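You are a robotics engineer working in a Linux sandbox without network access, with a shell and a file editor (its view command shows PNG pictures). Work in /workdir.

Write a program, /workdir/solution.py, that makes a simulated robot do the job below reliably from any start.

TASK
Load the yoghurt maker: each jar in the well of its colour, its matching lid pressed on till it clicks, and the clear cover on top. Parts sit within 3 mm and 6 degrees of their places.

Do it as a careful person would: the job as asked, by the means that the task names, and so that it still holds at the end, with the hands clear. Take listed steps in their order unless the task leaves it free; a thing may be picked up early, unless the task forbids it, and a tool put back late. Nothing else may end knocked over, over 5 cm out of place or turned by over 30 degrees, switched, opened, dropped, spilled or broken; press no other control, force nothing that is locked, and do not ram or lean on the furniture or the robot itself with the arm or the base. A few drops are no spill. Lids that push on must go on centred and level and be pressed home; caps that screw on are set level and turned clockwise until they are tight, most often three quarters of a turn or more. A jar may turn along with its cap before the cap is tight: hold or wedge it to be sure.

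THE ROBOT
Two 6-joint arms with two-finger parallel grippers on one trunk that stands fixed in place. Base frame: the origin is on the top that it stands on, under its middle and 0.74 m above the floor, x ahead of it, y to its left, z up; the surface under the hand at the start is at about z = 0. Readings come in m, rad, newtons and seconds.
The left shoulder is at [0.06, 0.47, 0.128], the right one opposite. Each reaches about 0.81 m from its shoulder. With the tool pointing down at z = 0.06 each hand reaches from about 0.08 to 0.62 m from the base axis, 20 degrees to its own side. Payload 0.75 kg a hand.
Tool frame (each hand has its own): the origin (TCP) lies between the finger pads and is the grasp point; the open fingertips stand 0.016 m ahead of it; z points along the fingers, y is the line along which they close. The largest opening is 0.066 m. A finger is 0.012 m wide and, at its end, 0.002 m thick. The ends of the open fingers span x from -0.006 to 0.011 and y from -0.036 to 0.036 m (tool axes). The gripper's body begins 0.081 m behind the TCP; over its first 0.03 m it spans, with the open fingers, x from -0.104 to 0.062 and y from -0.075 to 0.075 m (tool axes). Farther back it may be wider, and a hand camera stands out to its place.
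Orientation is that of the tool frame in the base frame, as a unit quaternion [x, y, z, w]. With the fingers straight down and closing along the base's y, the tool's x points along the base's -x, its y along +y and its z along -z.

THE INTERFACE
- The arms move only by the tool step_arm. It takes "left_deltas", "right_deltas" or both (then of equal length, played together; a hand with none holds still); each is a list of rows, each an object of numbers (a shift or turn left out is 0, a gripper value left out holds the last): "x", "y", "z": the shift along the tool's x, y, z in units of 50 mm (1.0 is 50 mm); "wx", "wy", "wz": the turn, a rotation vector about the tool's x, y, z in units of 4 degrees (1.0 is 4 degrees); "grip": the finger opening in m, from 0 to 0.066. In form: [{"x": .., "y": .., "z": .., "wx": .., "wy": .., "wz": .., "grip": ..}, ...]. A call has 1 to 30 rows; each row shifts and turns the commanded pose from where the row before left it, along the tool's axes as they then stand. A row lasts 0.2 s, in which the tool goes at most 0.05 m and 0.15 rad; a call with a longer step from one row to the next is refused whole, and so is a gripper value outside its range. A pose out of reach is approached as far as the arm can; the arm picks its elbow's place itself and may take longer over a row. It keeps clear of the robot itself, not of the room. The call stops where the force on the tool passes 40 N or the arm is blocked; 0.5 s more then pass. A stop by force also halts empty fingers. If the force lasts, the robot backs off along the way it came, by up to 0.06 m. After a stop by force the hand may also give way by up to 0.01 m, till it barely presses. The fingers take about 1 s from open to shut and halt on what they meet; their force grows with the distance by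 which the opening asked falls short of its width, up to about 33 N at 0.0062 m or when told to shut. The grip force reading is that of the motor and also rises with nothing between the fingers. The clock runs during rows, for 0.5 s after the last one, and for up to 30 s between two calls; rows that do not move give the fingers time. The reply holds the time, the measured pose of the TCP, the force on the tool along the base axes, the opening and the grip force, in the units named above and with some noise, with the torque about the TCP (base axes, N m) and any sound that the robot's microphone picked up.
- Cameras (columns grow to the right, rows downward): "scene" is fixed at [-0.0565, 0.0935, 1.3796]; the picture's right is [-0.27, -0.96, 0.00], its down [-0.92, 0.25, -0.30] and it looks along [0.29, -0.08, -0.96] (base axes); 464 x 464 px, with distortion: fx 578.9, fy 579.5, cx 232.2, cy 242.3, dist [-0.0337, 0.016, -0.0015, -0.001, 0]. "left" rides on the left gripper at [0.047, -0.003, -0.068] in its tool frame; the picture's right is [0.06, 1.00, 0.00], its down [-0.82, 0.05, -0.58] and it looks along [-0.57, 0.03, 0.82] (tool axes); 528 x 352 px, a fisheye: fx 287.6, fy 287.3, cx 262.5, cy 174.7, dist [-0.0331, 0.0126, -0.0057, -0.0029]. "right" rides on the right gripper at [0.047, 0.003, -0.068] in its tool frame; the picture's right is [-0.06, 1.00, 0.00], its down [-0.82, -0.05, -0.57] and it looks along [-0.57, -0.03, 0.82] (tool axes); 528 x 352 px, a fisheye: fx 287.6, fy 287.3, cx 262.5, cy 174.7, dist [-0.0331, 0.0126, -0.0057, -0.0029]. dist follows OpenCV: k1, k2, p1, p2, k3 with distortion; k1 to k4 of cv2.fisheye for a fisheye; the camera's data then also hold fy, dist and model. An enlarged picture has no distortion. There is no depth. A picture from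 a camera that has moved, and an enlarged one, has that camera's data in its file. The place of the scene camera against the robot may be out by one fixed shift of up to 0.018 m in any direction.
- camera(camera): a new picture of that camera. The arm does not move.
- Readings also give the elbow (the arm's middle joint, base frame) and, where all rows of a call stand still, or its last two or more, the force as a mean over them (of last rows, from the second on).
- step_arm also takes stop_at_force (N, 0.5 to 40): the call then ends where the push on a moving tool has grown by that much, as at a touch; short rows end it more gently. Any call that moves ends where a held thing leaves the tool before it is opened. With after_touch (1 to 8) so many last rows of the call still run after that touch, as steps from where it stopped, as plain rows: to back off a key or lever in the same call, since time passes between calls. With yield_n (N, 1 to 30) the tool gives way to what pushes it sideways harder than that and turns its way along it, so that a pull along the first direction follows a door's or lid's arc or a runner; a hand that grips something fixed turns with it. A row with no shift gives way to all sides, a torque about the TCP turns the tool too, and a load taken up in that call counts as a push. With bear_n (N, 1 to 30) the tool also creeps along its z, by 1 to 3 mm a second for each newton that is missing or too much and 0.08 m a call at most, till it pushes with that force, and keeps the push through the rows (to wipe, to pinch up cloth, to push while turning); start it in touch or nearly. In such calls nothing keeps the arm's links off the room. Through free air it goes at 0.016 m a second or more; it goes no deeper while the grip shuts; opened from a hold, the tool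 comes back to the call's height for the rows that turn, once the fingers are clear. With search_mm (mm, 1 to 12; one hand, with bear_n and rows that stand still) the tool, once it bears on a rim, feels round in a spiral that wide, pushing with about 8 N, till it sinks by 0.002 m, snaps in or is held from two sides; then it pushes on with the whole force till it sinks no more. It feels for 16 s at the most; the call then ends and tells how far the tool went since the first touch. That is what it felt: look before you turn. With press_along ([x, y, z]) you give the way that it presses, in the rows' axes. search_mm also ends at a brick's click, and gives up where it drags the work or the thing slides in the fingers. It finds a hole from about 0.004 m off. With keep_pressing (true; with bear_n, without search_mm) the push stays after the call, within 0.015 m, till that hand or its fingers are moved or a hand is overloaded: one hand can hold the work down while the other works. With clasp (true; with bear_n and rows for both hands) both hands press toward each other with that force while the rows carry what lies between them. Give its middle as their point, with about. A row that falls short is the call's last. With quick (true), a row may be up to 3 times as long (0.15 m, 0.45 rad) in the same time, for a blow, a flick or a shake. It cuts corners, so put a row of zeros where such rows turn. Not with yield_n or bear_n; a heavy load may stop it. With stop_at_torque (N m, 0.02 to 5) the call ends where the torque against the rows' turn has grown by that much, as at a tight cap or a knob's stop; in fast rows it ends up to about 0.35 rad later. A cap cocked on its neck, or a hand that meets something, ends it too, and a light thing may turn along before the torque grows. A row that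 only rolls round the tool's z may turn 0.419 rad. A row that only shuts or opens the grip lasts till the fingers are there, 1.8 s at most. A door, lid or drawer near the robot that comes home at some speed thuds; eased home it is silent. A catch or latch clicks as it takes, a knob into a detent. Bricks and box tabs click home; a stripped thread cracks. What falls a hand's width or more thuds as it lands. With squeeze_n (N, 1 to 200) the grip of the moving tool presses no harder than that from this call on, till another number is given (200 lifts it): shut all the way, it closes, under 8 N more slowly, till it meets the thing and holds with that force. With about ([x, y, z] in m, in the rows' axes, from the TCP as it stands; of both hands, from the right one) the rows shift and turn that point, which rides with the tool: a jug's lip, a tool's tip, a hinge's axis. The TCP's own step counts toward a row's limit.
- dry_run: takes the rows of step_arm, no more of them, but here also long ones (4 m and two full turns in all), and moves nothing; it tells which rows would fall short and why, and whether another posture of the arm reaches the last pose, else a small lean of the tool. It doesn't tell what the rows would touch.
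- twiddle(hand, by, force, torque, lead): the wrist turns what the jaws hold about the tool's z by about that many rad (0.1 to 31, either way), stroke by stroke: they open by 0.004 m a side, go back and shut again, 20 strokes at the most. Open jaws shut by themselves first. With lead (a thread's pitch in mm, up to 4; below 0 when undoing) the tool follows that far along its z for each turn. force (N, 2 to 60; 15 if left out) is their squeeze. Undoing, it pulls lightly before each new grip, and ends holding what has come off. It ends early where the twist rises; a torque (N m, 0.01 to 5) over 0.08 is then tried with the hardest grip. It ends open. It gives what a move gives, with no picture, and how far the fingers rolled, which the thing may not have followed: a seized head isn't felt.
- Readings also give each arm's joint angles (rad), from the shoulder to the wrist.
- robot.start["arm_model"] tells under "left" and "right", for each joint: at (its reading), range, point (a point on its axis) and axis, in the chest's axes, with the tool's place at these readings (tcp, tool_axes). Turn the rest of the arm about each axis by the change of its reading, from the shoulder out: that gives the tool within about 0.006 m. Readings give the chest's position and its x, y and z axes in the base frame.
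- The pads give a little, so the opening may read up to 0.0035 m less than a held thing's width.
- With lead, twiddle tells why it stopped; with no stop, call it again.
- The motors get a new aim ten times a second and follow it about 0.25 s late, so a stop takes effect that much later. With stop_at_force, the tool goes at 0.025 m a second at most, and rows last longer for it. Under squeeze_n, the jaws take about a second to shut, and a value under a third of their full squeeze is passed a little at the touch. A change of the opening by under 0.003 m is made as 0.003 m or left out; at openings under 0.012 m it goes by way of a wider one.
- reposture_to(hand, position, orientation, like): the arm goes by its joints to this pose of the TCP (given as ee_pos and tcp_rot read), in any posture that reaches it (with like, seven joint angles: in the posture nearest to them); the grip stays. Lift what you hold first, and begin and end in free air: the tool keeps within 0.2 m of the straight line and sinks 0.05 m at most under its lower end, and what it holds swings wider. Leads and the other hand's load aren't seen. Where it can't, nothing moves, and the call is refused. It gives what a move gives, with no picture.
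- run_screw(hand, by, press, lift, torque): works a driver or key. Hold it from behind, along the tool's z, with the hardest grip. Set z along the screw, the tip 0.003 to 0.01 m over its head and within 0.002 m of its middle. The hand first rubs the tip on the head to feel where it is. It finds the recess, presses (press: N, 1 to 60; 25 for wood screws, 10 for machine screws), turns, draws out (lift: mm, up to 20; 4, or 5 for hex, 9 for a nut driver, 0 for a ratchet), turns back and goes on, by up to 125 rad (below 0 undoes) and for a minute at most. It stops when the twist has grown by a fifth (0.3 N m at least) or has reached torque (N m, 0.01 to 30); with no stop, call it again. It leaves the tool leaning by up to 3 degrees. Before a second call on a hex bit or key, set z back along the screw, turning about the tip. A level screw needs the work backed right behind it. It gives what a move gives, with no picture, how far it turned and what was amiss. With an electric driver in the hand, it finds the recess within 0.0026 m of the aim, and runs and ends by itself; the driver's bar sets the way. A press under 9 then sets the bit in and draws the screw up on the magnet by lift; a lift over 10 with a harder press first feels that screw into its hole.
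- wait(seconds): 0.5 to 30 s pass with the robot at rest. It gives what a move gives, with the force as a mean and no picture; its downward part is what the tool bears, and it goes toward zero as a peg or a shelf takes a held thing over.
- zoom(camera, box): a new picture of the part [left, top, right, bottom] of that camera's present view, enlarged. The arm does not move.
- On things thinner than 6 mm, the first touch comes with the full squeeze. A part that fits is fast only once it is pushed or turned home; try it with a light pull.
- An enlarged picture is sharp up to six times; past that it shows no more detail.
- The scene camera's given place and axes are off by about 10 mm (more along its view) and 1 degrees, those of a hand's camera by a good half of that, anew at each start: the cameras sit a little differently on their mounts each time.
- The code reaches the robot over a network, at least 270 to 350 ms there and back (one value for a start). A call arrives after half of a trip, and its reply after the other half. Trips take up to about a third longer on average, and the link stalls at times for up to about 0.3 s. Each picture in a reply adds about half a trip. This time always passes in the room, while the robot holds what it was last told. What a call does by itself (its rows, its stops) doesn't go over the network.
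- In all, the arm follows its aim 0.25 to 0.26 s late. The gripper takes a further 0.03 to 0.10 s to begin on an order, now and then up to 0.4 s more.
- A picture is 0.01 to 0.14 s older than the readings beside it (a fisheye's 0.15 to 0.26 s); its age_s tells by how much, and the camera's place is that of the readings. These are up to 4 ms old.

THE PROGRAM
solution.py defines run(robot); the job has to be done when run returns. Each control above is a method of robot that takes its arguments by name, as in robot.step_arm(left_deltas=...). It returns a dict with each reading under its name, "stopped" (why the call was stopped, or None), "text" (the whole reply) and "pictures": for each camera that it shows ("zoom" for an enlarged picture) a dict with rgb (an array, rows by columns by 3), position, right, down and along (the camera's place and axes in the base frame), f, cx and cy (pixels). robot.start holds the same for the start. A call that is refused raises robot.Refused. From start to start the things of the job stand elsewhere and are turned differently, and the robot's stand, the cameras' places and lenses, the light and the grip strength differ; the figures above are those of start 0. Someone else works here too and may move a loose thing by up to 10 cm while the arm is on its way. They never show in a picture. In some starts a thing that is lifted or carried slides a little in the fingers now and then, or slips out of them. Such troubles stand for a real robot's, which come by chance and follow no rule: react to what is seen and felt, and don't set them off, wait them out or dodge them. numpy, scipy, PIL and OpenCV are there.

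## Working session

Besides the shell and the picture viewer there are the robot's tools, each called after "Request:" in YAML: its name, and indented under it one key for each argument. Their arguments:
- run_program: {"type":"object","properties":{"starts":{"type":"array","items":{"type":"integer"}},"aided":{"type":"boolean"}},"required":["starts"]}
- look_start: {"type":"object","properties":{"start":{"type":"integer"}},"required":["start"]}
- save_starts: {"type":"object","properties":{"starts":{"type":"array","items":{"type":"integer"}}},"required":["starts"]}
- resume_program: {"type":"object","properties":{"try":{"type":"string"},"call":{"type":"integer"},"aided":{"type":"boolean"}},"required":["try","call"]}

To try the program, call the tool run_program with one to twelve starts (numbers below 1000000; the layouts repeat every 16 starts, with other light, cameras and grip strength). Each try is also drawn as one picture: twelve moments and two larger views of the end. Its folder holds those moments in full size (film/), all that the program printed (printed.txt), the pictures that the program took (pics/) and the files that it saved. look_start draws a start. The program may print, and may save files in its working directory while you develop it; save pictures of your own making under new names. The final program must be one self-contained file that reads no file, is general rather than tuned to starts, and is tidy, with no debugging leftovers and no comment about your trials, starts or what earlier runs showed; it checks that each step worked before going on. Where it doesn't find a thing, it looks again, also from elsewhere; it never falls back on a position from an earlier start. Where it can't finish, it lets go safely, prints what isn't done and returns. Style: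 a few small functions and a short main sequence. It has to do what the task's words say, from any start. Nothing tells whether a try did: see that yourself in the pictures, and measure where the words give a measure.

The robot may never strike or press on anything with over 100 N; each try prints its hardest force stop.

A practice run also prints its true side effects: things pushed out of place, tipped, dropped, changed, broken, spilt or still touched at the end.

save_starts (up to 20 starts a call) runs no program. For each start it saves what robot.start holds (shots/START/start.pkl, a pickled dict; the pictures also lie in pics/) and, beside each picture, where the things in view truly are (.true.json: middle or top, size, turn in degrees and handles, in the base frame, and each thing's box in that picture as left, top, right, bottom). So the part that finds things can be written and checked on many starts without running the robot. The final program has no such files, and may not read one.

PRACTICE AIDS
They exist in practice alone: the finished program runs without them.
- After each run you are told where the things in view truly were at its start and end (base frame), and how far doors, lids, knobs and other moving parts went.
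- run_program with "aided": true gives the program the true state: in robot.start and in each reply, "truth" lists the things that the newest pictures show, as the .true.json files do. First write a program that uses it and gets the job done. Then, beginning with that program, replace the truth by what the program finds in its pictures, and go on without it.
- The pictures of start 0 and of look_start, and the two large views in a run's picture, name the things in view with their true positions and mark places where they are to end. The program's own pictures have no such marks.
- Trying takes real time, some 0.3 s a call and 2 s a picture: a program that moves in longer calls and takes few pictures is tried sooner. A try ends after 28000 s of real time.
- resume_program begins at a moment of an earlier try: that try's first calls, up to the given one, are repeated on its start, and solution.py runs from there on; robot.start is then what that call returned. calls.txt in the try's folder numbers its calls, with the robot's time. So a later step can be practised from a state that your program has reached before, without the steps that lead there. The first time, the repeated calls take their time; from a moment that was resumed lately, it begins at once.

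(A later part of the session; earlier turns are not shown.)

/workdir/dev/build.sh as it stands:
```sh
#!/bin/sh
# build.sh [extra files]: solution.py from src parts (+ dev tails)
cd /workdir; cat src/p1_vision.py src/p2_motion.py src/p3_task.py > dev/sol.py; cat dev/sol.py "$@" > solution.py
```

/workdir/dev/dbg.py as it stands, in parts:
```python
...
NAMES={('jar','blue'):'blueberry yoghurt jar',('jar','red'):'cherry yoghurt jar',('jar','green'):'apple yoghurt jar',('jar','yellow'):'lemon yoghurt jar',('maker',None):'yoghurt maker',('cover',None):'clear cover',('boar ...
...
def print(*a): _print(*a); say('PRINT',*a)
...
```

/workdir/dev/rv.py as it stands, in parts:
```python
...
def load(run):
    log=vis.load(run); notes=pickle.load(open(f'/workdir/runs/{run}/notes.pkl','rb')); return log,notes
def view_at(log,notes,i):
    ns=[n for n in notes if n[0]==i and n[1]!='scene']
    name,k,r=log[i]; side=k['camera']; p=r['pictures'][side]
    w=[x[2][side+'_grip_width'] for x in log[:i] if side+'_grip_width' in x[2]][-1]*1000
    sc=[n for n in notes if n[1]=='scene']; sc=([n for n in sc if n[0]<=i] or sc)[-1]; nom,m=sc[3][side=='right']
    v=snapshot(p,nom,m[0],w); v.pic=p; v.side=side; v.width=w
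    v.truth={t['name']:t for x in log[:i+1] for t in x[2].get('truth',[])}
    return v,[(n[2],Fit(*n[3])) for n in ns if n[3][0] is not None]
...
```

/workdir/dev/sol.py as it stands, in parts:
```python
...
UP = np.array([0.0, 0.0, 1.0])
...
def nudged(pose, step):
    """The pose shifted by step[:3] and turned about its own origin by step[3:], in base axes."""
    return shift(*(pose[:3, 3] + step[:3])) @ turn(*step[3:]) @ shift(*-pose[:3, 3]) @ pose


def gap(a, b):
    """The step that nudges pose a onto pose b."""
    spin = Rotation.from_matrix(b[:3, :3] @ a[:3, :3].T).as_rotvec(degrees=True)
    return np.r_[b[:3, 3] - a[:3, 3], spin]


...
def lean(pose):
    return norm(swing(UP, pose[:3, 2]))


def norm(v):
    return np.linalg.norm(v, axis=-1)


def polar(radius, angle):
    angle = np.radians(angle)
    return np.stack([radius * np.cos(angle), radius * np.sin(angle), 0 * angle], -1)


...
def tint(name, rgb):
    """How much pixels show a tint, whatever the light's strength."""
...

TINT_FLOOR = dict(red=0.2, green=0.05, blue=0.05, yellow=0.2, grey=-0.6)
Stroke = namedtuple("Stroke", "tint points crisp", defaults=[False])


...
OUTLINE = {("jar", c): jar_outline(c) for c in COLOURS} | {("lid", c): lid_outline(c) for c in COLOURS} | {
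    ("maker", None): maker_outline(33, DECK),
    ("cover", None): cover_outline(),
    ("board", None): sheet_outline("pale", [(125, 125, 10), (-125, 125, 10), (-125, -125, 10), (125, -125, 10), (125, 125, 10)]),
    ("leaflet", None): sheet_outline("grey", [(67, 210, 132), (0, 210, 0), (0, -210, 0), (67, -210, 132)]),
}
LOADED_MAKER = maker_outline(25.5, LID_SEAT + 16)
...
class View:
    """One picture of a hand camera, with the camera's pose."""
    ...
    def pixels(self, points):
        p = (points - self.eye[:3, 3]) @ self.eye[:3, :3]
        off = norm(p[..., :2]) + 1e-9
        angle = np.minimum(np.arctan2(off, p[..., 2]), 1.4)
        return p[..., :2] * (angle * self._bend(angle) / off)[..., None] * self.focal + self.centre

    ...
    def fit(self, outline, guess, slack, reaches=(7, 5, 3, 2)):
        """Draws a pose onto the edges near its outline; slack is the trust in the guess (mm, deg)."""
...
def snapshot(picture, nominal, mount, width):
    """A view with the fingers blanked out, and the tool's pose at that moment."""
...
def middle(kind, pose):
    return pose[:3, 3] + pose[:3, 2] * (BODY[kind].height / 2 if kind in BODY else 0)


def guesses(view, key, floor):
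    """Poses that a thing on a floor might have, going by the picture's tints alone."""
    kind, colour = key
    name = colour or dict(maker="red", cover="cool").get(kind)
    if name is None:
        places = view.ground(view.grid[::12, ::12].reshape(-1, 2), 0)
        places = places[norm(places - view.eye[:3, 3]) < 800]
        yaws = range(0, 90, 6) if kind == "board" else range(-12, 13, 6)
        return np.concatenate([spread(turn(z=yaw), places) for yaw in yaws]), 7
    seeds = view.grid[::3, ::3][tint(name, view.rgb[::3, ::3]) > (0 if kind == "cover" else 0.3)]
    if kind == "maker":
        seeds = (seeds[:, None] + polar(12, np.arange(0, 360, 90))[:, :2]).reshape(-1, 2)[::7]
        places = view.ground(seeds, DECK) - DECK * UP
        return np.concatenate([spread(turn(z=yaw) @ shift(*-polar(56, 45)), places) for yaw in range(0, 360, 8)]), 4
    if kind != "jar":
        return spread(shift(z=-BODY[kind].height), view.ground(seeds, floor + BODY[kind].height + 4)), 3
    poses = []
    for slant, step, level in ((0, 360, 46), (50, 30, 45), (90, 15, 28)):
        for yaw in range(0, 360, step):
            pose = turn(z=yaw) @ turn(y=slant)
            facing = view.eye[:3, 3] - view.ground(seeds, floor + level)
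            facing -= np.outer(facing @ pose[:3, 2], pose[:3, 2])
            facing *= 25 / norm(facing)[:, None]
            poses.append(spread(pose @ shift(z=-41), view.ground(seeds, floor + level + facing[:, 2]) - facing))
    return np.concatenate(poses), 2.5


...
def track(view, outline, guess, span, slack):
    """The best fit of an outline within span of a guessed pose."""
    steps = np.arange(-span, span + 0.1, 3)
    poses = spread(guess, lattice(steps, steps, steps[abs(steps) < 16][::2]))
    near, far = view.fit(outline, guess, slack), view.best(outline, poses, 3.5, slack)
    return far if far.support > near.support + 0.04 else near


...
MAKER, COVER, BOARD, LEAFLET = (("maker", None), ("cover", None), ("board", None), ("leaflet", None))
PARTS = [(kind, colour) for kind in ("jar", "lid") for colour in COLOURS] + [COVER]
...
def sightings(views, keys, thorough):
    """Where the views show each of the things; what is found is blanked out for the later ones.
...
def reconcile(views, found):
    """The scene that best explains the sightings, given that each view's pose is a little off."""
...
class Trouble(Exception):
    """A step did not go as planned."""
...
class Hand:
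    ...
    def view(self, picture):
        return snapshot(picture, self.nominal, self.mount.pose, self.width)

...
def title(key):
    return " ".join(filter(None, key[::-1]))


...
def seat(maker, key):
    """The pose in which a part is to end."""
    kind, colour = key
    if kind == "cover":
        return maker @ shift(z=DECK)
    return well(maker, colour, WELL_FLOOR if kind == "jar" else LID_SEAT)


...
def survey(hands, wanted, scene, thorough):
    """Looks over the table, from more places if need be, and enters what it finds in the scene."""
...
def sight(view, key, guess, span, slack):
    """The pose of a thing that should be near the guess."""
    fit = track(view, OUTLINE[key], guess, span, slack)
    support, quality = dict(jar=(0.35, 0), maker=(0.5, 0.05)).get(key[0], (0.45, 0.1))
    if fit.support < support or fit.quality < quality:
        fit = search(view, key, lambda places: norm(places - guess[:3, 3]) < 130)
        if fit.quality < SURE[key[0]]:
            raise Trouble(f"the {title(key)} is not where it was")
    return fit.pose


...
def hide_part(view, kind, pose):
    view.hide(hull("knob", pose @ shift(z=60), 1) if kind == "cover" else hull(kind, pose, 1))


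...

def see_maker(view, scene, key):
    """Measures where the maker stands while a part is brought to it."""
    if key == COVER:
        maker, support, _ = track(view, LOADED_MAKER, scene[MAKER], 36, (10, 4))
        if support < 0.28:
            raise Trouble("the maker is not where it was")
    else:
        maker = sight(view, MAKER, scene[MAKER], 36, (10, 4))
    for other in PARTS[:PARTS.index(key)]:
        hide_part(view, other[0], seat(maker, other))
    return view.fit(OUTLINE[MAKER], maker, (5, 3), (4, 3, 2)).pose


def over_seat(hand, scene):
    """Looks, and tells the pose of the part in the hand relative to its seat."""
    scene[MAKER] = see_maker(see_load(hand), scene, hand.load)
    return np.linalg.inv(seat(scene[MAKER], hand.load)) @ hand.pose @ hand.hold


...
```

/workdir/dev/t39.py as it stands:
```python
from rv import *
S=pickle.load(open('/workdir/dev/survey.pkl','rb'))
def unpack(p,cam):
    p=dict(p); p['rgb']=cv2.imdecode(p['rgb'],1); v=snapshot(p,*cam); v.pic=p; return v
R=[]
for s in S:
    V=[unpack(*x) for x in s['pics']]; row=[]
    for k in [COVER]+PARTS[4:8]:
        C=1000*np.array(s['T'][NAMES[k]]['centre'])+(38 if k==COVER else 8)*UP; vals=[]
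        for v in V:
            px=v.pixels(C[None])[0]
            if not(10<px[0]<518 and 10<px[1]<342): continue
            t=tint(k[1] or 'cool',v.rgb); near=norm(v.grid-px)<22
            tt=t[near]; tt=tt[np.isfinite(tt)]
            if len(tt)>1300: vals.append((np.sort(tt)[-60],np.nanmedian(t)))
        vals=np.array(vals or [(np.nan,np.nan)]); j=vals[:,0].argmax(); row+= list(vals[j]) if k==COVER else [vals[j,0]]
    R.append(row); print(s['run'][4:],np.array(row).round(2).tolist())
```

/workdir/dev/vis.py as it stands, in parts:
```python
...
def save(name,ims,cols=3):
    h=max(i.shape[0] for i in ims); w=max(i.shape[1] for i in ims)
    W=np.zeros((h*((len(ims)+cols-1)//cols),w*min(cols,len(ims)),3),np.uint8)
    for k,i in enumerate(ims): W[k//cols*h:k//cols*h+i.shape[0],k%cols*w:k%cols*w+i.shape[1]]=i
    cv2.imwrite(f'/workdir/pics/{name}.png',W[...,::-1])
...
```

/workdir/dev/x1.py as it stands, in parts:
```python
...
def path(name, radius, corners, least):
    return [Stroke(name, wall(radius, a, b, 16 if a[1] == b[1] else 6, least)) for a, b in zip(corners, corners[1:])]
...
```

```bash
cd /workdir/dev && python t39.py | paste - - 
```

```text
start17 [-0.1599999964237213, -0.550000011920929, 0.5199999809265137, 1.0700000524520874, 0.550000011920929, 0.6100000143051147]	start18 [0.10999999940395355, -0.3100000023841858, 0.6100000143051147, 1.0099999904632568, 0.5099999904632568, 1.100000023841858]
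start21 [0.18000000715255737, -0.3700000047683716, 0.6299999952316284, 1.090000033378601, 0.4699999988079071, 1.1699999570846558]	start25 [0.05999999865889549, -0.4399999976158142, 0.5299999713897705, 1.0700000524520874, 0.5799999833106995, 1.149999976158142]
start28 [0.07999999821186066, -0.4699999988079071, 0.5600000023841858, 1.090000033378601, 0.46000000834465027, 1.2200000286102295]	start29 [0.11999999731779099, -0.33000001311302185, 0.6100000143051147, 1.149999976158142, 0.49000000953674316, 1.1799999475479126]
start30 [-0.0, -0.47999998927116394, 0.5099999904632568, 1.1399999856948853, 0.5699999928474426, 1.1799999475479126]	start43 [0.15000000596046448, -0.3499999940395355, 0.6100000143051147, 1.1200000047683716, 0.5, 1.190000057220459]
start46 [0.03999999910593033, -0.4399999976158142, 0.5400000214576721, 1.149999976158142, 0.550000011920929, 1.149999976158142]	start47 [0.11999999731779099, -0.5199999809265137, 0.5, 1.0499999523162842, 0.550000011920929, 1.1699999570846558]
start49 [-0.05000000074505806, -0.4099999964237213, 0.6100000143051147, 1.0800000429153442, 0.5, 0.6399999856948853]	start51 [nan, nan, 0.62, 1.01, 0.42, 1.11]
start1 [0.029999999329447746, -0.27000001072883606, 0.47999998927116394, 1.100000023841858, 0.4399999976158142, 0.7799999713897705]	start21 [0.18000000715255737, -0.23000000417232513, 0.6299999952316284, 1.1200000047683716, 0.5099999904632568, 1.149999976158142]
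start6 [0.12999999523162842, -0.41999998688697815, 0.5299999713897705, 1.0299999713897705, 0.44999998807907104, 1.1799999475479126]	start7 [0.11999999731779099, -0.5400000214576721, 0.5600000023841858, 1.0399999618530273, 0.4399999976158142, 1.2200000286102295]
start10 [0.17000000178813934, -0.5099999904632568, 0.6299999952316284, 1.1299999952316284, 0.4099999964237213, 0.7799999713897705]	start11 [0.029999999329447746, -0.41999998688697815, 0.5299999713897705, 1.100000023841858, 0.5799999833106995, 1.090000033378601]
start12 [0.12999999523162842, -0.550000011920929, 0.5099999904632568, 1.090000033378601, 0.47999998927116394, 1.399999976158142]	start13 [0.18000000715255737, -0.49000000953674316, 0.5799999833106995, 1.1399999856948853, 0.5299999713897705, 1.2300000190734863]
start3 [0.07000000029802322, -0.6000000238418579, 0.46000000834465027, 1.0299999713897705, 0.5199999809265137, 1.1100000143051147]	start4 [0.07999999821186066, -0.20999999344348907, 0.5799999833106995, 0.7300000190734863, 0.47999998927116394, 1.25]
start8 [0.14000000059604645, -0.550000011920929, 0.6000000238418579, 1.1200000047683716, 0.4699999988079071, 0.9100000262260437]	start9 [0.12999999523162842, -0.5799999833106995, 0.6000000238418579, 1.1100000143051147, 0.5299999713897705, 1.100000023841858]
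start64 [0.11999999731779099, -0.5799999833106995, 0.6000000238418579, 1.1399999856948853, 0.5199999809265137, 1.100000023841858]	start65 [0.05000000074505806, -0.23999999463558197, 0.47999998927116394, 1.1200000047683716, 0.46000000834465027, 0.6800000071525574]
start66 [0.20999999344348907, -0.20000000298023224, 0.6200000047683716, 0.9700000286102295, 0.33000001311302185, 1.2000000476837158]	start69 [-0.009999999776482582, -0.49000000953674316, 0.5099999904632568, 1.0499999523162842, 0.5299999713897705, 1.100000023841858]
start70 [0.09000000357627869, -0.5299999713897705, 0.47999998927116394, 1.0199999809265137, 0.5400000214576721, 1.190000057220459]	start71 [0.11999999731779099, -0.5600000023841858, 0.5299999713897705, 1.0700000524520874, 0.5299999713897705, 1.2100000381469727]
start74 [0.029999999329447746, -0.30000001192092896, 0.5400000214576721, 1.159999966621399, 0.5400000214576721, 0.7699999809265137]	start75 [0.10999999940395355, -0.41999998688697815, 0.6000000238418579, 1.1200000047683716, 0.5, 0.9900000095367432]
start76 [0.14000000059604645, -0.41999998688697815, 0.5799999833106995, 1.1299999952316284, 0.4399999976158142, 1.2799999713897705]	start77 [0.07999999821186066, -0.20999999344348907, 0.5600000023841858, 1.159999966621399, 0.5699999928474426, 1.25]
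start78 [0.20999999344348907, -0.2800000011920929, 0.6200000047683716, 1.1200000047683716, 0.3199999928474426, 1.149999976158142]	start79 [0.1599999964237213, -0.5299999713897705, 0.5400000214576721, 1.090000033378601, 0.5, 0.9399999976158142]
start80 [0.009999999776482582, -0.3199999928474426, 0.5899999737739563, 1.100000023841858, 0.46000000834465027, 1.1699999570846558]	start81 [-0.10000000149011612, -0.41999998688697815, 0.5899999737739563, 1.1699999570846558, 0.5400000214576721, 0.75]
start82 [0.11999999731779099, -0.3499999940395355, 0.5899999737739563, 1.0, 0.3799999952316284, 1.1299999952316284]	start83 [0.23000000417232513, -0.44999998807907104, 0.6299999952316284, 1.0499999523162842, 0.44999998807907104, 1.0700000524520874]
start84 [0.18000000715255737, -0.20999999344348907, 0.6100000143051147, 0.75, 0.5199999809265137, 1.2599999904632568]	start85 [-0.009999999776482582, -0.38999998569488525, 0.5, 1.1200000047683716, 0.6200000047683716, 1.0399999618530273]
start86 [0.14000000059604645, -0.5199999809265137, 0.5299999713897705, 1.0700000524520874, 0.49000000953674316, 1.1799999475479126]	start87 [0.11999999731779099, -0.5400000214576721, 0.550000011920929, 1.0299999713897705, 0.49000000953674316, 1.149999976158142]
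start88 [-0.029999999329447746, -0.550000011920929, 0.550000011920929, 1.1699999570846558, 0.5699999928474426, 0.9399999976158142]	start89 [0.17000000178813934, -0.2199999988079071, 0.6100000143051147, 1.1100000143051147, 0.5, 1.0399999618530273]
start90 [0.07000000029802322, -0.36000001430511475, 0.5799999833106995, 1.1299999952316284, 0.5299999713897705, 0.550000011920929]	start91 [-0.0, -0.4699999988079071, 0.5600000023841858, 1.1100000143051147, 0.5299999713897705, 1.0800000429153442]
```

```bash
cd /workdir/dev && cat > t40.py <<'E'
from rv import *
np.set_printoptions(precision=2,suppress=True,linewidth=200)
S=pickle.load(open('/workdir/dev/survey.pkl','rb'))
R=[]
L=lambda c:np.array([np.log(c[0]/c[1]),np.log(c[2]/c[1])])
for s in S:
  for side in (0,1):
    pics=s['pics'][:len(s['pics'])//2] if side==0 else s['pics'][len(s['pics'])//2:]
    fing=[];white=[];green=[];top=[];dark=[]
    for p,cam in pics:
        p=dict(p); p['rgb']=cv2.imdecode(p['rgb'],1); v=snapshot(p,*cam); raw=View(p,v.eye)
        m=np.isnan(v.rgb[...,0])&np.isfinite(raw.rgb[...,0])
        px=raw.rgb[m]; px=px[px.sum(1)<np.percentile(px.sum(1),70)]; fing.append(L(px.mean(0)))
        for name,dz,lst in (('yoghurt maker',17,white),('green jar lid',8,green)):
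            if name not in s['T']: continue
            C=1000*np.array(s['T'][name]['centre'])+dz*UP; q=v.pixels(C[None])[0]
            near=norm(v.grid-q)<(45 if lst is white else 22); c=v.rgb[near]; c=c[np.isfinite(c[:,0])]
            if len(c)>1400:
                if lst is white: c=c[(c.min(1)>np.percentile(c.min(1),70))]; lst.append(np.r_[L(c.mean(0)),c.mean()])
                else: c=c[np.argsort(-tint('green',c))[:100]]; lst.append(L(c.mean(0)))
    R.append(np.r_[np.mean(fing,0),np.std(fing,0),np.median(white,0) if white else [np.nan]*3,np.median(green,0) if green else [np.nan]*2])
R=np.array(R); np.save('/tmp/R.npy',R)
print(R[-24:]); ok=np.isfinite(R).all(1); print(ok.sum()); print(np.corrcoef(R[ok].T)); print(np.nanmean(R,0),np.nanstd(R,0))
E
python t40.py
```

```text
[[  0.07  -0.17   0.01   0.01  -0.02  -0.02 219.89  -0.56  -0.62]
 [  0.13  -0.24   0.02   0.03  -0.02  -0.05 198.57    nan    nan]
 [  0.16  -0.13   0.     0.     0.02  -0.02 210.94  -0.64  -0.6 ]
 [  0.17  -0.17   0.01   0.01   0.02  -0.04 240.16    nan    nan]
 [  0.08  -0.13   0.01   0.01  -0.01  -0.04 198.73  -0.53  -0.6 ]
 [  0.11  -0.13   0.01   0.02   0.01  -0.04 196.17    nan    nan]
 [  0.06  -0.05   0.01   0.01   0.    -0.   241.7   -0.49  -0.54]
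 [  0.05  -0.04   0.03   0.02  -0.03   0.02 232.14    nan    nan]
 [  0.15  -0.17   0.     0.     0.    -0.04 249.52  -0.62  -0.68]
 [  0.04  -0.1    0.02   0.02  -0.04  -0.02 217.31  -0.54  -0.62]
 [  0.18  -0.21   0.01   0.01  -0.01  -0.01 245.56  -0.52  -0.64]
 [  0.21  -0.25   0.01   0.01   0.    -0.02 252.83  -0.66  -0.81]
 [  0.15  -0.15   0.     0.     0.04  -0.03 218.69  -0.63  -0.71]
 [  0.09  -0.11   0.02   0.02  -0.    -0.04 244.35    nan    nan]
 [  0.11  -0.17   0.     0.01   0.    -0.04 215.85  -0.66  -0.71]
 [  0.13  -0.19   0.01   0.02   0.    -0.04 210.3     nan    nan]
 [  0.16  -0.17   0.     0.     0.01  -0.02 241.56  -0.51  -0.55]
 [  0.21  -0.23   0.02   0.04   0.05  -0.07 235.55  -0.66  -0.76]
 [  0.07  -0.04   0.     0.     0.04  -0.02 233.45  -0.55  -0.62]
 [  0.06  -0.06   0.03   0.03  -0.01  -0.02 237.19  -0.73  -0.68]
 [  0.11  -0.08   0.01   0.     0.     0.01 230.72  -0.59  -0.54]
 [  0.14  -0.14   0.02   0.02   0.03  -0.04 230.37  -0.68  -0.73]
 [  0.13  -0.23   0.     0.     0.01  -0.06 169.33  -0.66  -0.76]
 [  0.18  -0.25   0.02   0.02   0.03  -0.09 213.25    nan    nan]]
66
[[ 1.   -0.81  0.12  0.18  0.67 -0.55  0.04  0.11 -0.42]
 [-0.81  1.    0.02 -0.17 -0.28  0.56  0.11 -0.16  0.41]
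 [ 0.12  0.02  1.    0.79  0.1  -0.04  0.    0.1   0.09]
 [ 0.18 -0.17  0.79  1.    0.07 -0.18 -0.1   0.07 -0.04]
 [ 0.67 -0.28  0.1   0.07  1.   -0.59 -0.04 -0.01 -0.32]
 [-0.55  0.56 -0.04 -0.18 -0.59  1.    0.38 -0.03  0.44]
 [ 0.04  0.11  0.   -0.1  -0.04  0.38  1.    0.01  0.07]
 [ 0.11 -0.16  0.1   0.07 -0.01 -0.03  0.01  1.    0.63]
 [-0.42  0.41  0.09 -0.04 -0.32  0.44  0.07  0.63  1.  ]]
[  0.13  -0.17   0.01   0.01   0.    -0.03 232.79  -0.6   -0.63] [ 0.05  0.07  0.01  0.01  0.02  0.02 16.98  0.09  0.1 ]
```

```bash
cd /workdir && python dev/rv.py 019_start89 268 270 && grep "^\[" runs/019_start84/trace.txt | awk -F'[][]' '$2>=336 && $2<=385' | grep -v "track" | cut -c1-120; echo; grep "^\[" runs/019_start87/trace.txt | awk -F'[][]' '$2>=289' | grep -v "track" | cut -c1-120;  echo; grep "^\[" runs/019_start85/trace.txt | awk -F'[][]' '$2>=38 && $2<=80' | grep -v "track" | cut -c1-120
```

```text
[336] PLAN yellow lid left tilt 15 roll 0 to [277.  -83.7  69.9] final cost [51.6  3.5]
[348]  took True w 51.1 [-0.6  0.3 -1.  -0.7  0.1  0.1]
[352]    off [ 8.2 -7.7 33. ] t3.1 true [ 8.4 -7.3 33. ] t4 Fz 3.6
[354]    off [ 0.9  1.4 30.9] t0.8 true [ 1.4  1.7 31. ] t1 Fz -0.8
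[356]    off [ 1.3 -0.5 17. ] t0.5 true [ 1.4 -0.3 16. ] t1 Fz 1.1
[358]    off [-0.  -0.2 11.8] t0.3 true [ 0.4 -0.3 12. ] t1 Fz -0.2
[360]   HOLD [ 0.4 -0.  -0.3 -0.1  2.2  0. ]
[360]    off [-0.4 -2.5  8.3] t1.6 true [ 0.4 -2.3  8. ] t1 Fz 12.9
[362]    off [ 0.1 -4.8 16.9] t1.9 true [ 1.4 -4.3 17. ] t1 Fz -2.9
[364]   HOLD [ 0.2  0.2 -0.1 -0.5  2.   0.1]
[364]    off [-0.1  0.8  8.7] t2.3 true [0.4 0.7 9. ] t2 Fz 0.5
[366]    off [ 0.1  0.1 14.1] t0.2 true [ 0.4 -0.3 14. ] t1 Fz -0.1
[368]   HOLD [ 0.6  0.1 -0.4 -0.5  4.2  0.1]
[368]    off [ 0.5 -1.3  7.3] t3.6 true [ 1.4 -1.3  7. ] t3 Fz 8.6
[370]    off [ 0.4 -2.9 14.6] t3.8 true [ 1.4 -3.3 15. ] t4 Fz -2.4
[372]   HOLD [ 0.3 -0.1 -0.3  0.1  1.4 -0.1]
[372]    off [-0.1 -0.   9.8] t2.4 true [ 0.4 -0.3 10. ] t1 Fz -1.0
[374]    off [-1.3 -0.9 14. ] t0.3 true [-0.6 -0.3 14. ] t1 Fz -0.6
[376]    off [ 1.4 -0.4 17. ] t0.4 true [ 1.4 -0.3 17. ] t2 Fz -1.6
[378]    off [ 0.5  0.8 13.2] t0.3 true [ 0.4  0.7 13. ] t1 Fz 2.5
[380]    off [-0.4 -0.3  1.4] t0.4 true [ 0.4 -0.3  1. ] t1 Fz 4.8
[380]  entered
[381]    ! step_arm stopped in row 8 (left hand): the force on the tool changed by as much as was asked; the commanded p
[381]  press 20 True F [-1.6, 4.7, -0.1]
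[384] PLAN cover right tilt 0 roll 0 to [ 317.9 -100.4   39.1] final cost [0.2 0. ]

[289] PLAN cover right tilt 10 roll 0 to [311.2  11.7  42.5] final cost [66.3  1.6]
[300]  took True w 27.1 [ 1.1 -0.   0.1 -0.1  0.1  0.2]
[304]    off [-7.1 -6.  72.1] t4.9 true [-4. -4. 72.] t5 Fz 5.2
[306]    off [ 0.6  0.1 71.5] t0.3 true [ 1. -1. 72.] t1 Fz 4.0
[308]    off [ 1.   0.4 26.8] t0.7 true [ 1.  0. 27.] t1 Fz 1.1
[310]    off [-0.6 -0.6 13.4] t1.2 true [-1. -1. 14.] t1 Fz 0.2
[312]    off [-0.5  3.   5.3] t0.3 true [0. 3. 6.] t0 Fz -2.7
[314]    off [-2.2  3.9 12.1] t0.4 true [-1.  4. 12.] t0 Fz -4.6
[316]    off [ 2.9 -0.1  9. ] t0.2 true [3. 0. 9.] t0 Fz -0.3
[318]    off [-1.7  0.5 12.3] t0.4 true [-1.  1. 12.] t0 Fz -2.7
[320]    off [ 1.6  0.2 16.2] t0.5 true [ 1.  0. 17.] t0 Fz -3.8
[322]    off [-0.1 -1.8  8.2] t0.5 true [ 0. -2.  8.] t0 Fz 0.3
[324]    off [-0.9  1.4 16.6] t0.5 true [ 0.  1. 17.] t1 Fz -4.6
[326]    off [-1.8  0.6 12.1] t0.3 true [-1.  1. 12.] t0 Fz -4.2
[328]    off [ 0.5 -0.6 10.9] t0.5 true [ 1. -1. 11.] t1 Fz 0.8
[330]    off [ 1.1 -0.4  1.1] t0.2 true [1. 0. 1.] t0 Fz 0.6
[330]  entered
[332]  bear (4, 1.4) {} moved [ 0.3  0.2 -0.1] F [2.9, 5.8, 6.2]
[333]    off [0.4 2.3 3.4] t1.0 true [1. 2. 4.] t1 Fz 6.2
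[335]  bear (5, 1.4) {} moved [0.1 0.2 0. ] F [-6.7, -13.7, 3.0]
[336]   HOLD [ 0.8 -0.2 -0.1  0.1  0.6 -0. ]
[336]    off [-0.1  1.5 -0.1] t0.2 true [1. 2. 0.] t0 Fz 3.0
[340]  SEATED True cover [-0.9 -1.5 -0.3] t2.5 true [1. 2. 0.] t0
[344] PRINT The yoghurt maker is loaded.

[38] SURVEY missing [('cover', None)] [(array([-6.3,  3.7,  3.3]), np.float64(0.97)), (array([ 5.2, -1.8, -9.4]), np.flo
[38] PLAN blue jar left tilt 20 roll 255 to [332.3 -48.4  15.5] final cost [27.6  6.3]
[48]  took True w 49.0 [ 1.9 -0.2  0.6  0.1  0.2 -0.3]
[51]    off [ -1.9  -9.5 103.5] t4.0 true [ -3.6 -11.5 104. ] t4 Fz 1.2
[53]    off [  6.4   1.3 102. ] t0.0 true [  6.4  -0.5 103. ] t1 Fz -6.2
[55]    off [-4.6  0.  44.5] t3.1 true [-4.6 -0.5 44. ] t2 Fz -1.1
[57]    off [-0.3 -0.3 36.1] t0.7 true [-0.6  1.5 36. ] t2 Fz -1.3
[59]    off [ 2.  -1.8 36.6] t0.9 true [ 1.4 -0.5 36. ] t2 Fz -3.6
[61]    off [ 0.2  2.4 27. ] t0.0 true [ 0.4  2.5 27. ] t1 Fz -1.1
[63]    off [ 0.3 -1.8 34.2] t0.6 true [-0.6 -0.5 34. ] t1 Fz -4.1
[65]    off [-0.6  0.9 25. ] t0.7 true [-0.6  1.5 25. ] t1 Fz -1.4
[67]    off [ 0.6 -1.4 22.3] t0.4 true [ 0.4 -0.5 22. ] t1 Fz -3.2
[69]    off [ 1.8 -2.2 29.3] t0.4 true [ 1.4 -1.5 29. ] t1 Fz -2.9
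[71]    off [-1.   0.2 25. ] t0.7 true [-0.6  0.5 25. ] t1 Fz -1.4
[73]    off [-0.1  1.4 18.9] t0.3 true [-0.6  1.5 19. ] t1 Fz -2.6
[73]  entered
[75]  bear (4, 1.4) {} moved [ 0.5 -0.7 -5.7] F [-1.6, 3.8, 5.3]
[76]   HOLD [ 1.5  0.1 -0.7 -0.   1.8  0. ]
[76]    off [ 0.5 -0.9  0.1] t0.6 true [ 0.4 -1.5  0. ] t0 Fz 5.3
[80]  SEATED True blue jar [-0.  -1.4  0.4] t0.2 true [ 0.4 -1.5  0. ] t0
[80] PLAN red jar left tilt -60 roll 165 to [ 64.5 124.5  25. ]  cost [358.4 103.8]
```

View /workdir/pics/rv.png

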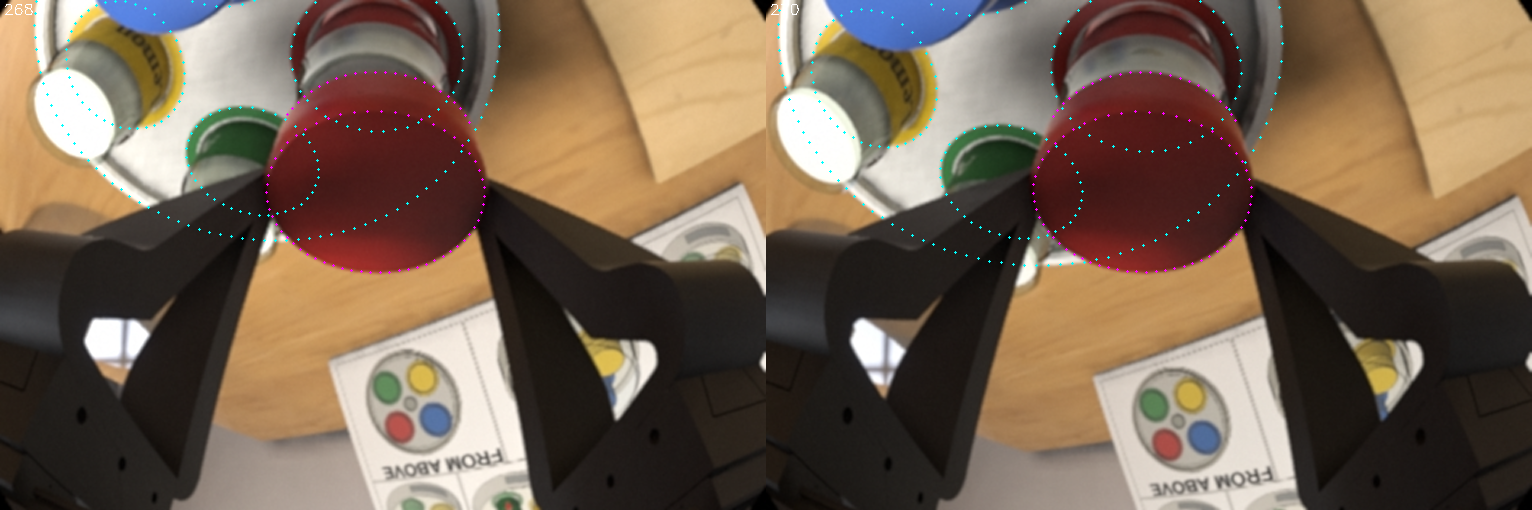

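```bash
cd /workdir/dev && cat b4.py; cat bs.py; grep -h "track maker" ../runs/01[569]*/trace.txt | sed 's/.* s\([0-9]*\) q\([0-9]*\).*/\1/' | sort -n | uniq -c | head -30 | paste -s
```

```text
"""maker tracking from poor priors: X='code' python dev/b4.py"""
import sys; sys.path.insert(0,'/workdir/dev')
from rv import *
import sol
from multiprocessing import Pool
if not os.path.exists('/workdir/dev/first.pkl'):
    B=[]
    for run in sorted(os.path.basename(r) for a in ('015','016') for r in glob.glob(f'/workdir/runs/{a}*')):
        log,notes=load(run); last=None; prior=None
        for n in notes:
            if n[1]=='scene': prior=n[2][MAKER]; sc=n; last=None
            if n[1]=='maker': prior,before=n[3][0],prior
            if n[1]!='over' or n[2]==last: continue
            last=n[2]; v,fits=view_at(log,notes,n[0]); pic=dict(v.pic); pic['rgb']=cv2.imencode('.png',pic['rgb'])[1]; nom,mt=sc[3][v.side=='right']
            B.append(dict(run=run,i=n[0],key=n[2],pic=pic,cam=(nom,mt[0],v.width),M=prior,prior=before,held=n[3][0]))
    pickle.dump(B,open('/workdir/dev/first.pkl','wb'))
B=pickle.load(open('/workdir/dev/first.pkl','rb'))
exec(os.environ.get('X',''),sol.__dict__); globals().update({k:v for k,v in sol.__dict__.items() if k[0]!='_'})
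def unpack(p,cam):
    p=dict(p); p['rgb']=cv2.imdecode(p['rgb'],1); v=snapshot(p,*cam); v.pic=p; return v
def job(j):
    b=B[j]; rng=np.random.default_rng(j); out=[]
    for _ in range(2):
        v=unpack(b['pic'],b['cam']); hide_part(v,b['key'][0],b['held']); g=nudged(b['M'],rng.normal(size=6)*(13,13,7,2.5,2.5,2.5))
        try: e=gap(b['M'],see_maker(v,{MAKER:g},b['key'])); out.append(int(norm(e[:3])>4 or norm(e[3:])>3))
        except Trouble: out.append(2)
    return out
if __name__=='__main__':
    G=np.array([gap(b['prior'],b['M']) for b in B]); print('real prior sd',G.std(0),'max',abs(G).max(0))
    R=np.array(Pool(2).map(job,range(len(B)))); K=np.array([b['key'][0] for b in B])
    for k in ('jar','lid','cover'): print(k,'ok/wrong/trouble',np.bincount(R[K==k].ravel(),minlength=3),end='; ')
    print()
"""survey benchmark for jars: X='code' python dev/bs.py"""
import sys; sys.path.insert(0,'/workdir/dev')
from rv import *
import sol
from multiprocessing import Pool
exec(os.environ.get('X',''),sol.__dict__); globals().update({k:v for k,v in sol.__dict__.items() if k[0]!='_'})
S=pickle.load(open('/workdir/dev/survey.pkl','rb'))
def unpack(p,cam):
    p=dict(p); p['rgb']=cv2.imdecode(p['rgb'],1); v=snapshot(p,*cam); v.pic=p; return v
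try: AX=pickle.load(open('/workdir/dev/axes.pkl','rb'))
except: AX={}
def job(j):
    s=S[j]; V=[unpack(*x) for x in s['pics']]; out=[]; L=int(s['run'].split('t')[-1])%16
    for n,c in enumerate(COLOURS):
        key=('jar',c); t=s['T'][NAMES[key]]; C=1000*np.array(t['centre'])
        if t['tilt']<20 and n!=j%4: continue
        F=[search(v,key,lambda p:norm(p-C)<90) for v in V]
        ax=AX.get((L,c),UP) if t['tilt']>20 else UP
        R=[(f.quality,f.support,norm(swing(f.pose[:3,2],ax)),norm(middle('jar',f.pose)-C),i,f.pose[:3,2]) for i,f in enumerate(F) if f.pose is not None]
        out.append((s['run'],L,c,t['tilt'],t['yaw'],R))
    return out
if __name__=='__main__':
    R=sum(Pool(2).map(job,range(len(S))),[])
    if '-ax' in sys.argv:
        for run,L,c,t,yaw,r in sorted(R,key=lambda x:x[1]):
            if t>20: print(run,L,c,t,yaw,[(int(100*x[0]),int(bearing(x[5])),int(norm(swing(UP,x[5])))) for x in sorted(r,key=lambda x:-x[0])[:4]])
    for name,sel in (('lying',lambda t:t>20),('upright',lambda t:t<=20)):
        right=np.array([max([x[0] for x in r if x[2]<14 and x[3]<45]+[0]) for run,L,c,t,yaw,r in R if sel(t)]); wrong=np.array([max([x[0] for x in r if not(x[2]<14 and x[3]<45)]+[0]) for run,L,c,t,yaw,r in R if sel(t)])
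        print(name,len(right),'right q',100*np.percentile(right,[0,10,50]),'wrong q',100*np.percentile(wrong,[50,90,100]),'ratio%',100*np.sort(wrong/(right+1e-3))[-4:],[x[0][4:] for x,a,b in zip([x for x in R if sel(x[3])],right,wrong) if b>.8*a])
      1 34	      2 38	      2 39	      2 40	      3 41	      7 42	      7 43	      6 44	      7 45	      7 46	      7 47	     10 48	      8 49	      6 50	     11 51	      3 52	      8 53	      9 54	     11 55	     13 56	      6 57	     11 58	      8 59	     17 60	     17 61	     16 62	     27 63	     22 64	     26 65	     33 66
```

```bash
cd /workdir/dev && cat > b6.py <<'E'
"""supports of right / wrong maker fits at both stages"""
import sys; sys.path.insert(0,'/workdir/dev')
from rv import *
from multiprocessing import Pool
def job(run):
    log,notes=load(run); out=[]; rng=np.random.default_rng(1); M=None
    for n in notes:
        if n[1]=='maker': M=n[3][0]
        if n[1]!='over' or rng.random()>.5: continue
        key=n[2]; row=[PARTS.index(key)]
        for wrong in (0,1):
            v,_=view_at(log,notes,n[0]); hide_part(v,key[0],n[3][0])
            g=nudged(M,np.r_[polar(rng.uniform(50,100),rng.uniform(0,360)),0,0,rng.normal()*10]) if wrong else nudged(M,rng.normal(size=6)*(1,1,1,.3,.3,.3))
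            f=track(v,LOADED_MAKER if key==COVER else OUTLINE[MAKER],g,36,(10,4))
            for o in PARTS[:PARTS.index(key)]: hide_part(v,o[0],seat(f.pose,o))
            h=v.fit(OUTLINE[MAKER],f.pose,(5,3),(4,3,2))
            row+=[f.support,f.quality,h.support,h.quality,norm(gap(M,h.pose)[:3])]
        out.append(row)
    return out
if __name__=='__main__':
    R=np.array(sum(Pool(2).map(job,sorted(os.path.basename(r) for r in glob.glob('/workdir/runs/01[69]*'))),[])); np.save('/tmp/b6.npy',R)
    for name,sel in (('jar',R[:,0]<4),('lid',(R[:,0]>=4)&(R[:,0]<8)),('cover',R[:,0]==8)):
        r=R[sel]; w=r[r[:,10]>5]
        print(name,len(r),len(w),'right moved',(r[:,5]>3).sum())
        for j,t in enumerate(('s1','q1','s2','q2')): print('  ',t,'right',100*np.sort(r[:,1+j])[:5],'wrong',100*np.sort(w[:,6+j])[-5:])
E
time python b6.py
```

```text
jar 275 230 right moved 0
   s1 right [51.9 56.3 59.7 61.3 61.3] wrong [53.8 54.3 54.8 57.5 60. ]
   q1 right [13.6 14.3 15.4 15.6 16.7] wrong [ 9.2 11.5 12.3 13.1 14.6]
   s2 right [79.4 81.1 81.4 82.1 82.4] wrong [56.8 61.4 65.5 66.2 84.1]
   q2 right [19.7 20.2 20.2 20.3 21.3] wrong [14.  15.1 15.2 19.  25. ]
lid 172 171 right moved 0
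   s1 right [57.3 58.5 59.8 60.2 60.9] wrong [38.2 38.7 41.1 41.2 44.8]
   q1 right [11.9 12.1 12.2 12.7 13.4] wrong [4.8 5.  5.1 5.2 5.7]
   s2 right [78.8 80.9 81.2 82.8 85. ] wrong [45.9 47.1 47.2 50.  53.7]
   q2 right [13.9 14.2 17.3 17.6 18.8] wrong [4.7 4.8 5.7 6.4 8.7]
cover 89 79 right moved 1
   s1 right [34.6 37.9 40.4 42.2 42.2] wrong [22.5 22.6 24.1 24.4 25.2]
   q1 right [1.  1.2 1.3 1.6 1.7] wrong [1. 1. 1. 1. 1.]
   s2 right [36.8 41.  42.9 43.2 47.8] wrong [28.6 29.6 30.8 39.1 44.4]
   q2 right [0.4 0.4 0.5 0.5 0.5] wrong [1.1 1.2 1.2 1.5 2.5]
real	2m57.080s
user	5m26.273s
sys	0m17.015s
```

```bash
cd /workdir && python - <<'E'
import re
p='src/p1_vision.py'; s=open(p).read()
s=s.replace('''    seeds = view.grid[::3, ::3][tint(name, view.rgb[::3, ::3]) > (0 if kind == "cover" else 0.3)]
''','''    seeds = view.grid[::3, ::3][tint(name, view.rgb[::3, ::3]) > TINT_HINT[name]]
''')
s=s.replace('''TINT_FLOOR = dict(red=0.2, green=0.05, blue=0.05, yellow=0.2, grey=-0.6)
''','''TINT_FLOOR = dict(red=0.2, green=0.05, blue=0.05, yellow=0.2, grey=-0.6)
TINT_HINT = dict(red=0.3, green=0.18, blue=0.22, yellow=0.3, cool=-0.3)
''')
open(p,'w').write(s)
p='src/p3_task.py'; s=open(p).read()
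s=s.replace('maker=(0.5, 0.05)','maker=(0.4, 0.05)')
old=s[s.index('def see_maker'):s.index('def over_seat')]
new='''def see_maker(view, scene, key):
    """Measures where the maker stands while a part is brought to it."""
    if key == COVER:
        maker, support, _ = track(view, LOADED_MAKER, scene[MAKER], 36, (10, 4))
    else:
        maker = sight(view, MAKER, scene[MAKER], 36, (10, 4))
    for other in PARTS[:PARTS.index(key)]:
        hide_part(view, other[0], seat(maker, other))
    fit = view.fit(OUTLINE[MAKER], maker, (5, 3), (4, 3, 2))
    if support < 0.28 if key == COVER else fit.support < 0.65:
        raise Trouble("the maker is not where it was")
    return fit.pose


'''
s=s.replace(old,new); open(p,'w').write(s)
E
dev/build.sh dev/dbg.py; cd dev; cat > b7.py <<'E'
"""maker supports in is_seated views"""
import sys; sys.path.insert(0,'/workdir/dev')
from rv import *
from multiprocessing import Pool
def job(run):
    log,notes=load(run); out=[]
    over={n[0] for n in notes if n[1]=='over'}
    for n in notes:
        if n[1]!='maker' or n[0] in over: continue
        t=[m for m in notes if m[0]==n[0] and m[1]=='track'][0]; key=t[2]; M=n[3][0]
        v,_=view_at(log,notes,n[0]); hide_part(v,key[0],t[3][0])
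        f=track(v,LOADED_MAKER if key==COVER else OUTLINE[MAKER],M,9,(10,4))
        for o in PARTS[:PARTS.index(key)]: hide_part(v,o[0],seat(f.pose,o))
        h=v.fit(OUTLINE[MAKER],f.pose,(5,3),(4,3,2))
        out.append([PARTS.index(key),f.support,f.quality,h.support,t[3][1]])
    return out
if __name__=='__main__':
    R=np.array(sum(Pool(2).map(job,sorted(os.path.basename(r) for r in glob.glob('/workdir/runs/01[569]*'))),[]))
    for name,sel in (('jar',R[:,0]<4),('lid',(R[:,0]>=4)&(R[:,0]<8)),('cover',R[:,0]==8)):
        r=R[sel]; print(name,len(r))
        for j,t in enumerate(('s1','q1','s2','part')): print('  ',t,100*np.sort(r[:,1+j])[:5])
E
python b7.py; cat > b8.py <<'E'
"""whole survey on recorded pictures"""
import sys; sys.path.insert(0,'/workdir/dev')
from rv import *
import sol
from multiprocessing import Pool
exec(os.environ.get('X',''),sol.__dict__); globals().update({k:v for k,v in sol.__dict__.items() if k[0]!='_'})
S=[s for s in pickle.load(open('/workdir/dev/survey.pkl','rb')) if len(s['pics'])==8]
def unpack(p,cam):
    p=dict(p); p['rgb']=cv2.imdecode(p['rgb'],1); v=snapshot(p,*cam); v.pic=p; return v
def job(j):
    s=S[j]; V=[unpack(*x) for x in s['pics']]; t0=time.time(); F=sightings(V,PARTS+[MAKER,BOARD,LEAFLET],False); sc=reconcile(V,F); o=[]; q=[]
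    for k in PARTS+[MAKER]:
        q.append(max([x.quality for x in F if x.key==k]+[0]))
        if k not in sc: o.append('no '+title(k)); continue
        t=s['T'][NAMES[k]]; e=middle(k[0],sc[k])-1000*np.array(t['centre']); a=lean(sc[k])-t['tilt']
        if norm(e)>28 or abs(a)>22: o.append('%s %s %d'%(title(k),e,a))
    if o: print(s['run'],o,flush=True)
    return q+[time.time()-t0]
if __name__=='__main__':
    R=np.array(Pool(2).map(job,range(len(S))))
    for i,k in enumerate(PARTS+[MAKER]): print(title(k),100*np.sort(R[:,i])[:4])
    print('time',R[:,-1].mean())
E
timeout 500 python b8.py
```

```text
jar 108
   s1 [55.  62.1 64.6 64.8 64.9]
   q1 [19.  25.2 28.5 28.7 29.1]
   s2 [83.6 84.7 86.2 86.7 88.9]
   part [48.5 56.3 57.3 58.3 58.6]
lid 83
   s1 [60.9 61.  62.1 64.  65. ]
   q1 [18.9 19.2 20.7 21.7 22.5]
   s2 [82.1 83.1 83.3 84.6 84.7]
   part [52.9 59.8 60.9 62.1 62.1]
cover 26
   s1 [34.1 39.6 40.  42.6 43.4]
   q1 [1.  1.5 1.8 1.9 2.4]
   s2 [15.2 24.4 27.8 41.5 43.6]
   part [50.  56.1 58.7 64.5 65.1]
blue jar [28.1 28.7 31.1 32.8]
red jar [30.9 31.3 31.5 34.5]
green jar [31.3 35.3 37.4 37.8]
yellow jar [33.3 33.3 34.6 34.9]
blue lid [64.6 64.9 65.6 67.3]
red lid [70.8 70.8 73.4 73.8]
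green lid [58.5 60.2 60.7 62.3]
yellow lid [65.1 68.1 69.  70. ]
cover [41.  43.3 45.1 45.2]
maker [65.1 65.5 66.6 71.4]
time 10.645772536595663
```

```bash
cd /workdir; grep -h "SEATED.*cover" runs/01[3-9]*/trace.txt | sed 's/.*cover//' | paste - - -
```

```text
 [ 1.   1.3 -4.9] t0.6 true [-1. -1.  2.] t0	 [-0.9 -0.2  1.9] t1.5 true [0. 0. 0.] t0	 [-1.   0.5  1.6] t1.1 true [0. 1. 0.] t0
 [ 0.2 -0.7  1.3] t0.7 true [ 0. -1.  0.] t0	 [0.2 1.2 1.2] t0.7 true [0. 2. 0.] t0	 [-1.3  1.1  2.9] t1.5 true [1. 1. 0.] t0
 [-5.5 -1.7  1.9] t2.9 true [-1. -1.  0.] t0	 [-1.4 -3.1 -0.3] t2.6 true [ 0. -2.  0.] t0	 [-3.  -0.9  1.2] t2.8 true [ 0. -2.  0.] t0
 [0.5 0.3 0.5] t1.2 true [0. 0. 0.] t0	 [-2.5  0.4  1. ] t3.1 true [1. 0. 0.] t0	 [-1.6  2.  -0.8] t1.9 true [0. 1. 0.] t0
 [-1.  -3.2  1.7] t2.2 true [0. 1. 0.] t0	 [-1.  -0.8 -0.5] t2.6 true [1. 1. 0.] t0	 [1.2 1.  0.1] t0.3 true [1. 2. 0.] t0
 [-0.9  1.3 -2.2] t2.3 true [1. 2. 0.] t0	 [-0.4 -1.3  1.5] t1.2 true [ 0. -1.  0.] t0	 [-2.7 -1.8 -1.5] t2.3 true [-1. -1.  0.] t0
 [-2.1 -1.4  0.3] t3.1 true [-2.  1.  0.] t0	 [-0.6 -1.3 -0. ] t2.7 true [1. 1. 0.] t0	 [-1.7  0.8 -1.3] t2.1 true [0. 0. 0.] t0
 [-0.4  0.5  0.2] t1.0 true [1. 1. 0.] t0	 [ 0.5  1.6 -0.2] t0.2 true [0. 1. 0.] t0	 [-0.7  1.7  1. ] t2.8 true [1. 2. 0.] t0
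 [ 1.1  2.5 -0.8] t1.2 true [1. 1. 0.] t0	 [-1.8 -2.   0. ] t2.3 true [-1.  2.  0.] t0	 [-0.9 -1.5 -0.3] t2.5 true [1. 2. 0.] t0
 [-2.6 -3.2 -0.6] t2.1 true [-1. -1.  0.] t0	 [ 0.9  1.7 -0.1] t0.3 true [0. 1. 0.] t0	 [-1.4 -0.1 -0.6] t2.3 true [1. 2. 0.] t0
 [-1.2  1.2 -1.3] t2.0 true [1. 1. 0.] t0		
```

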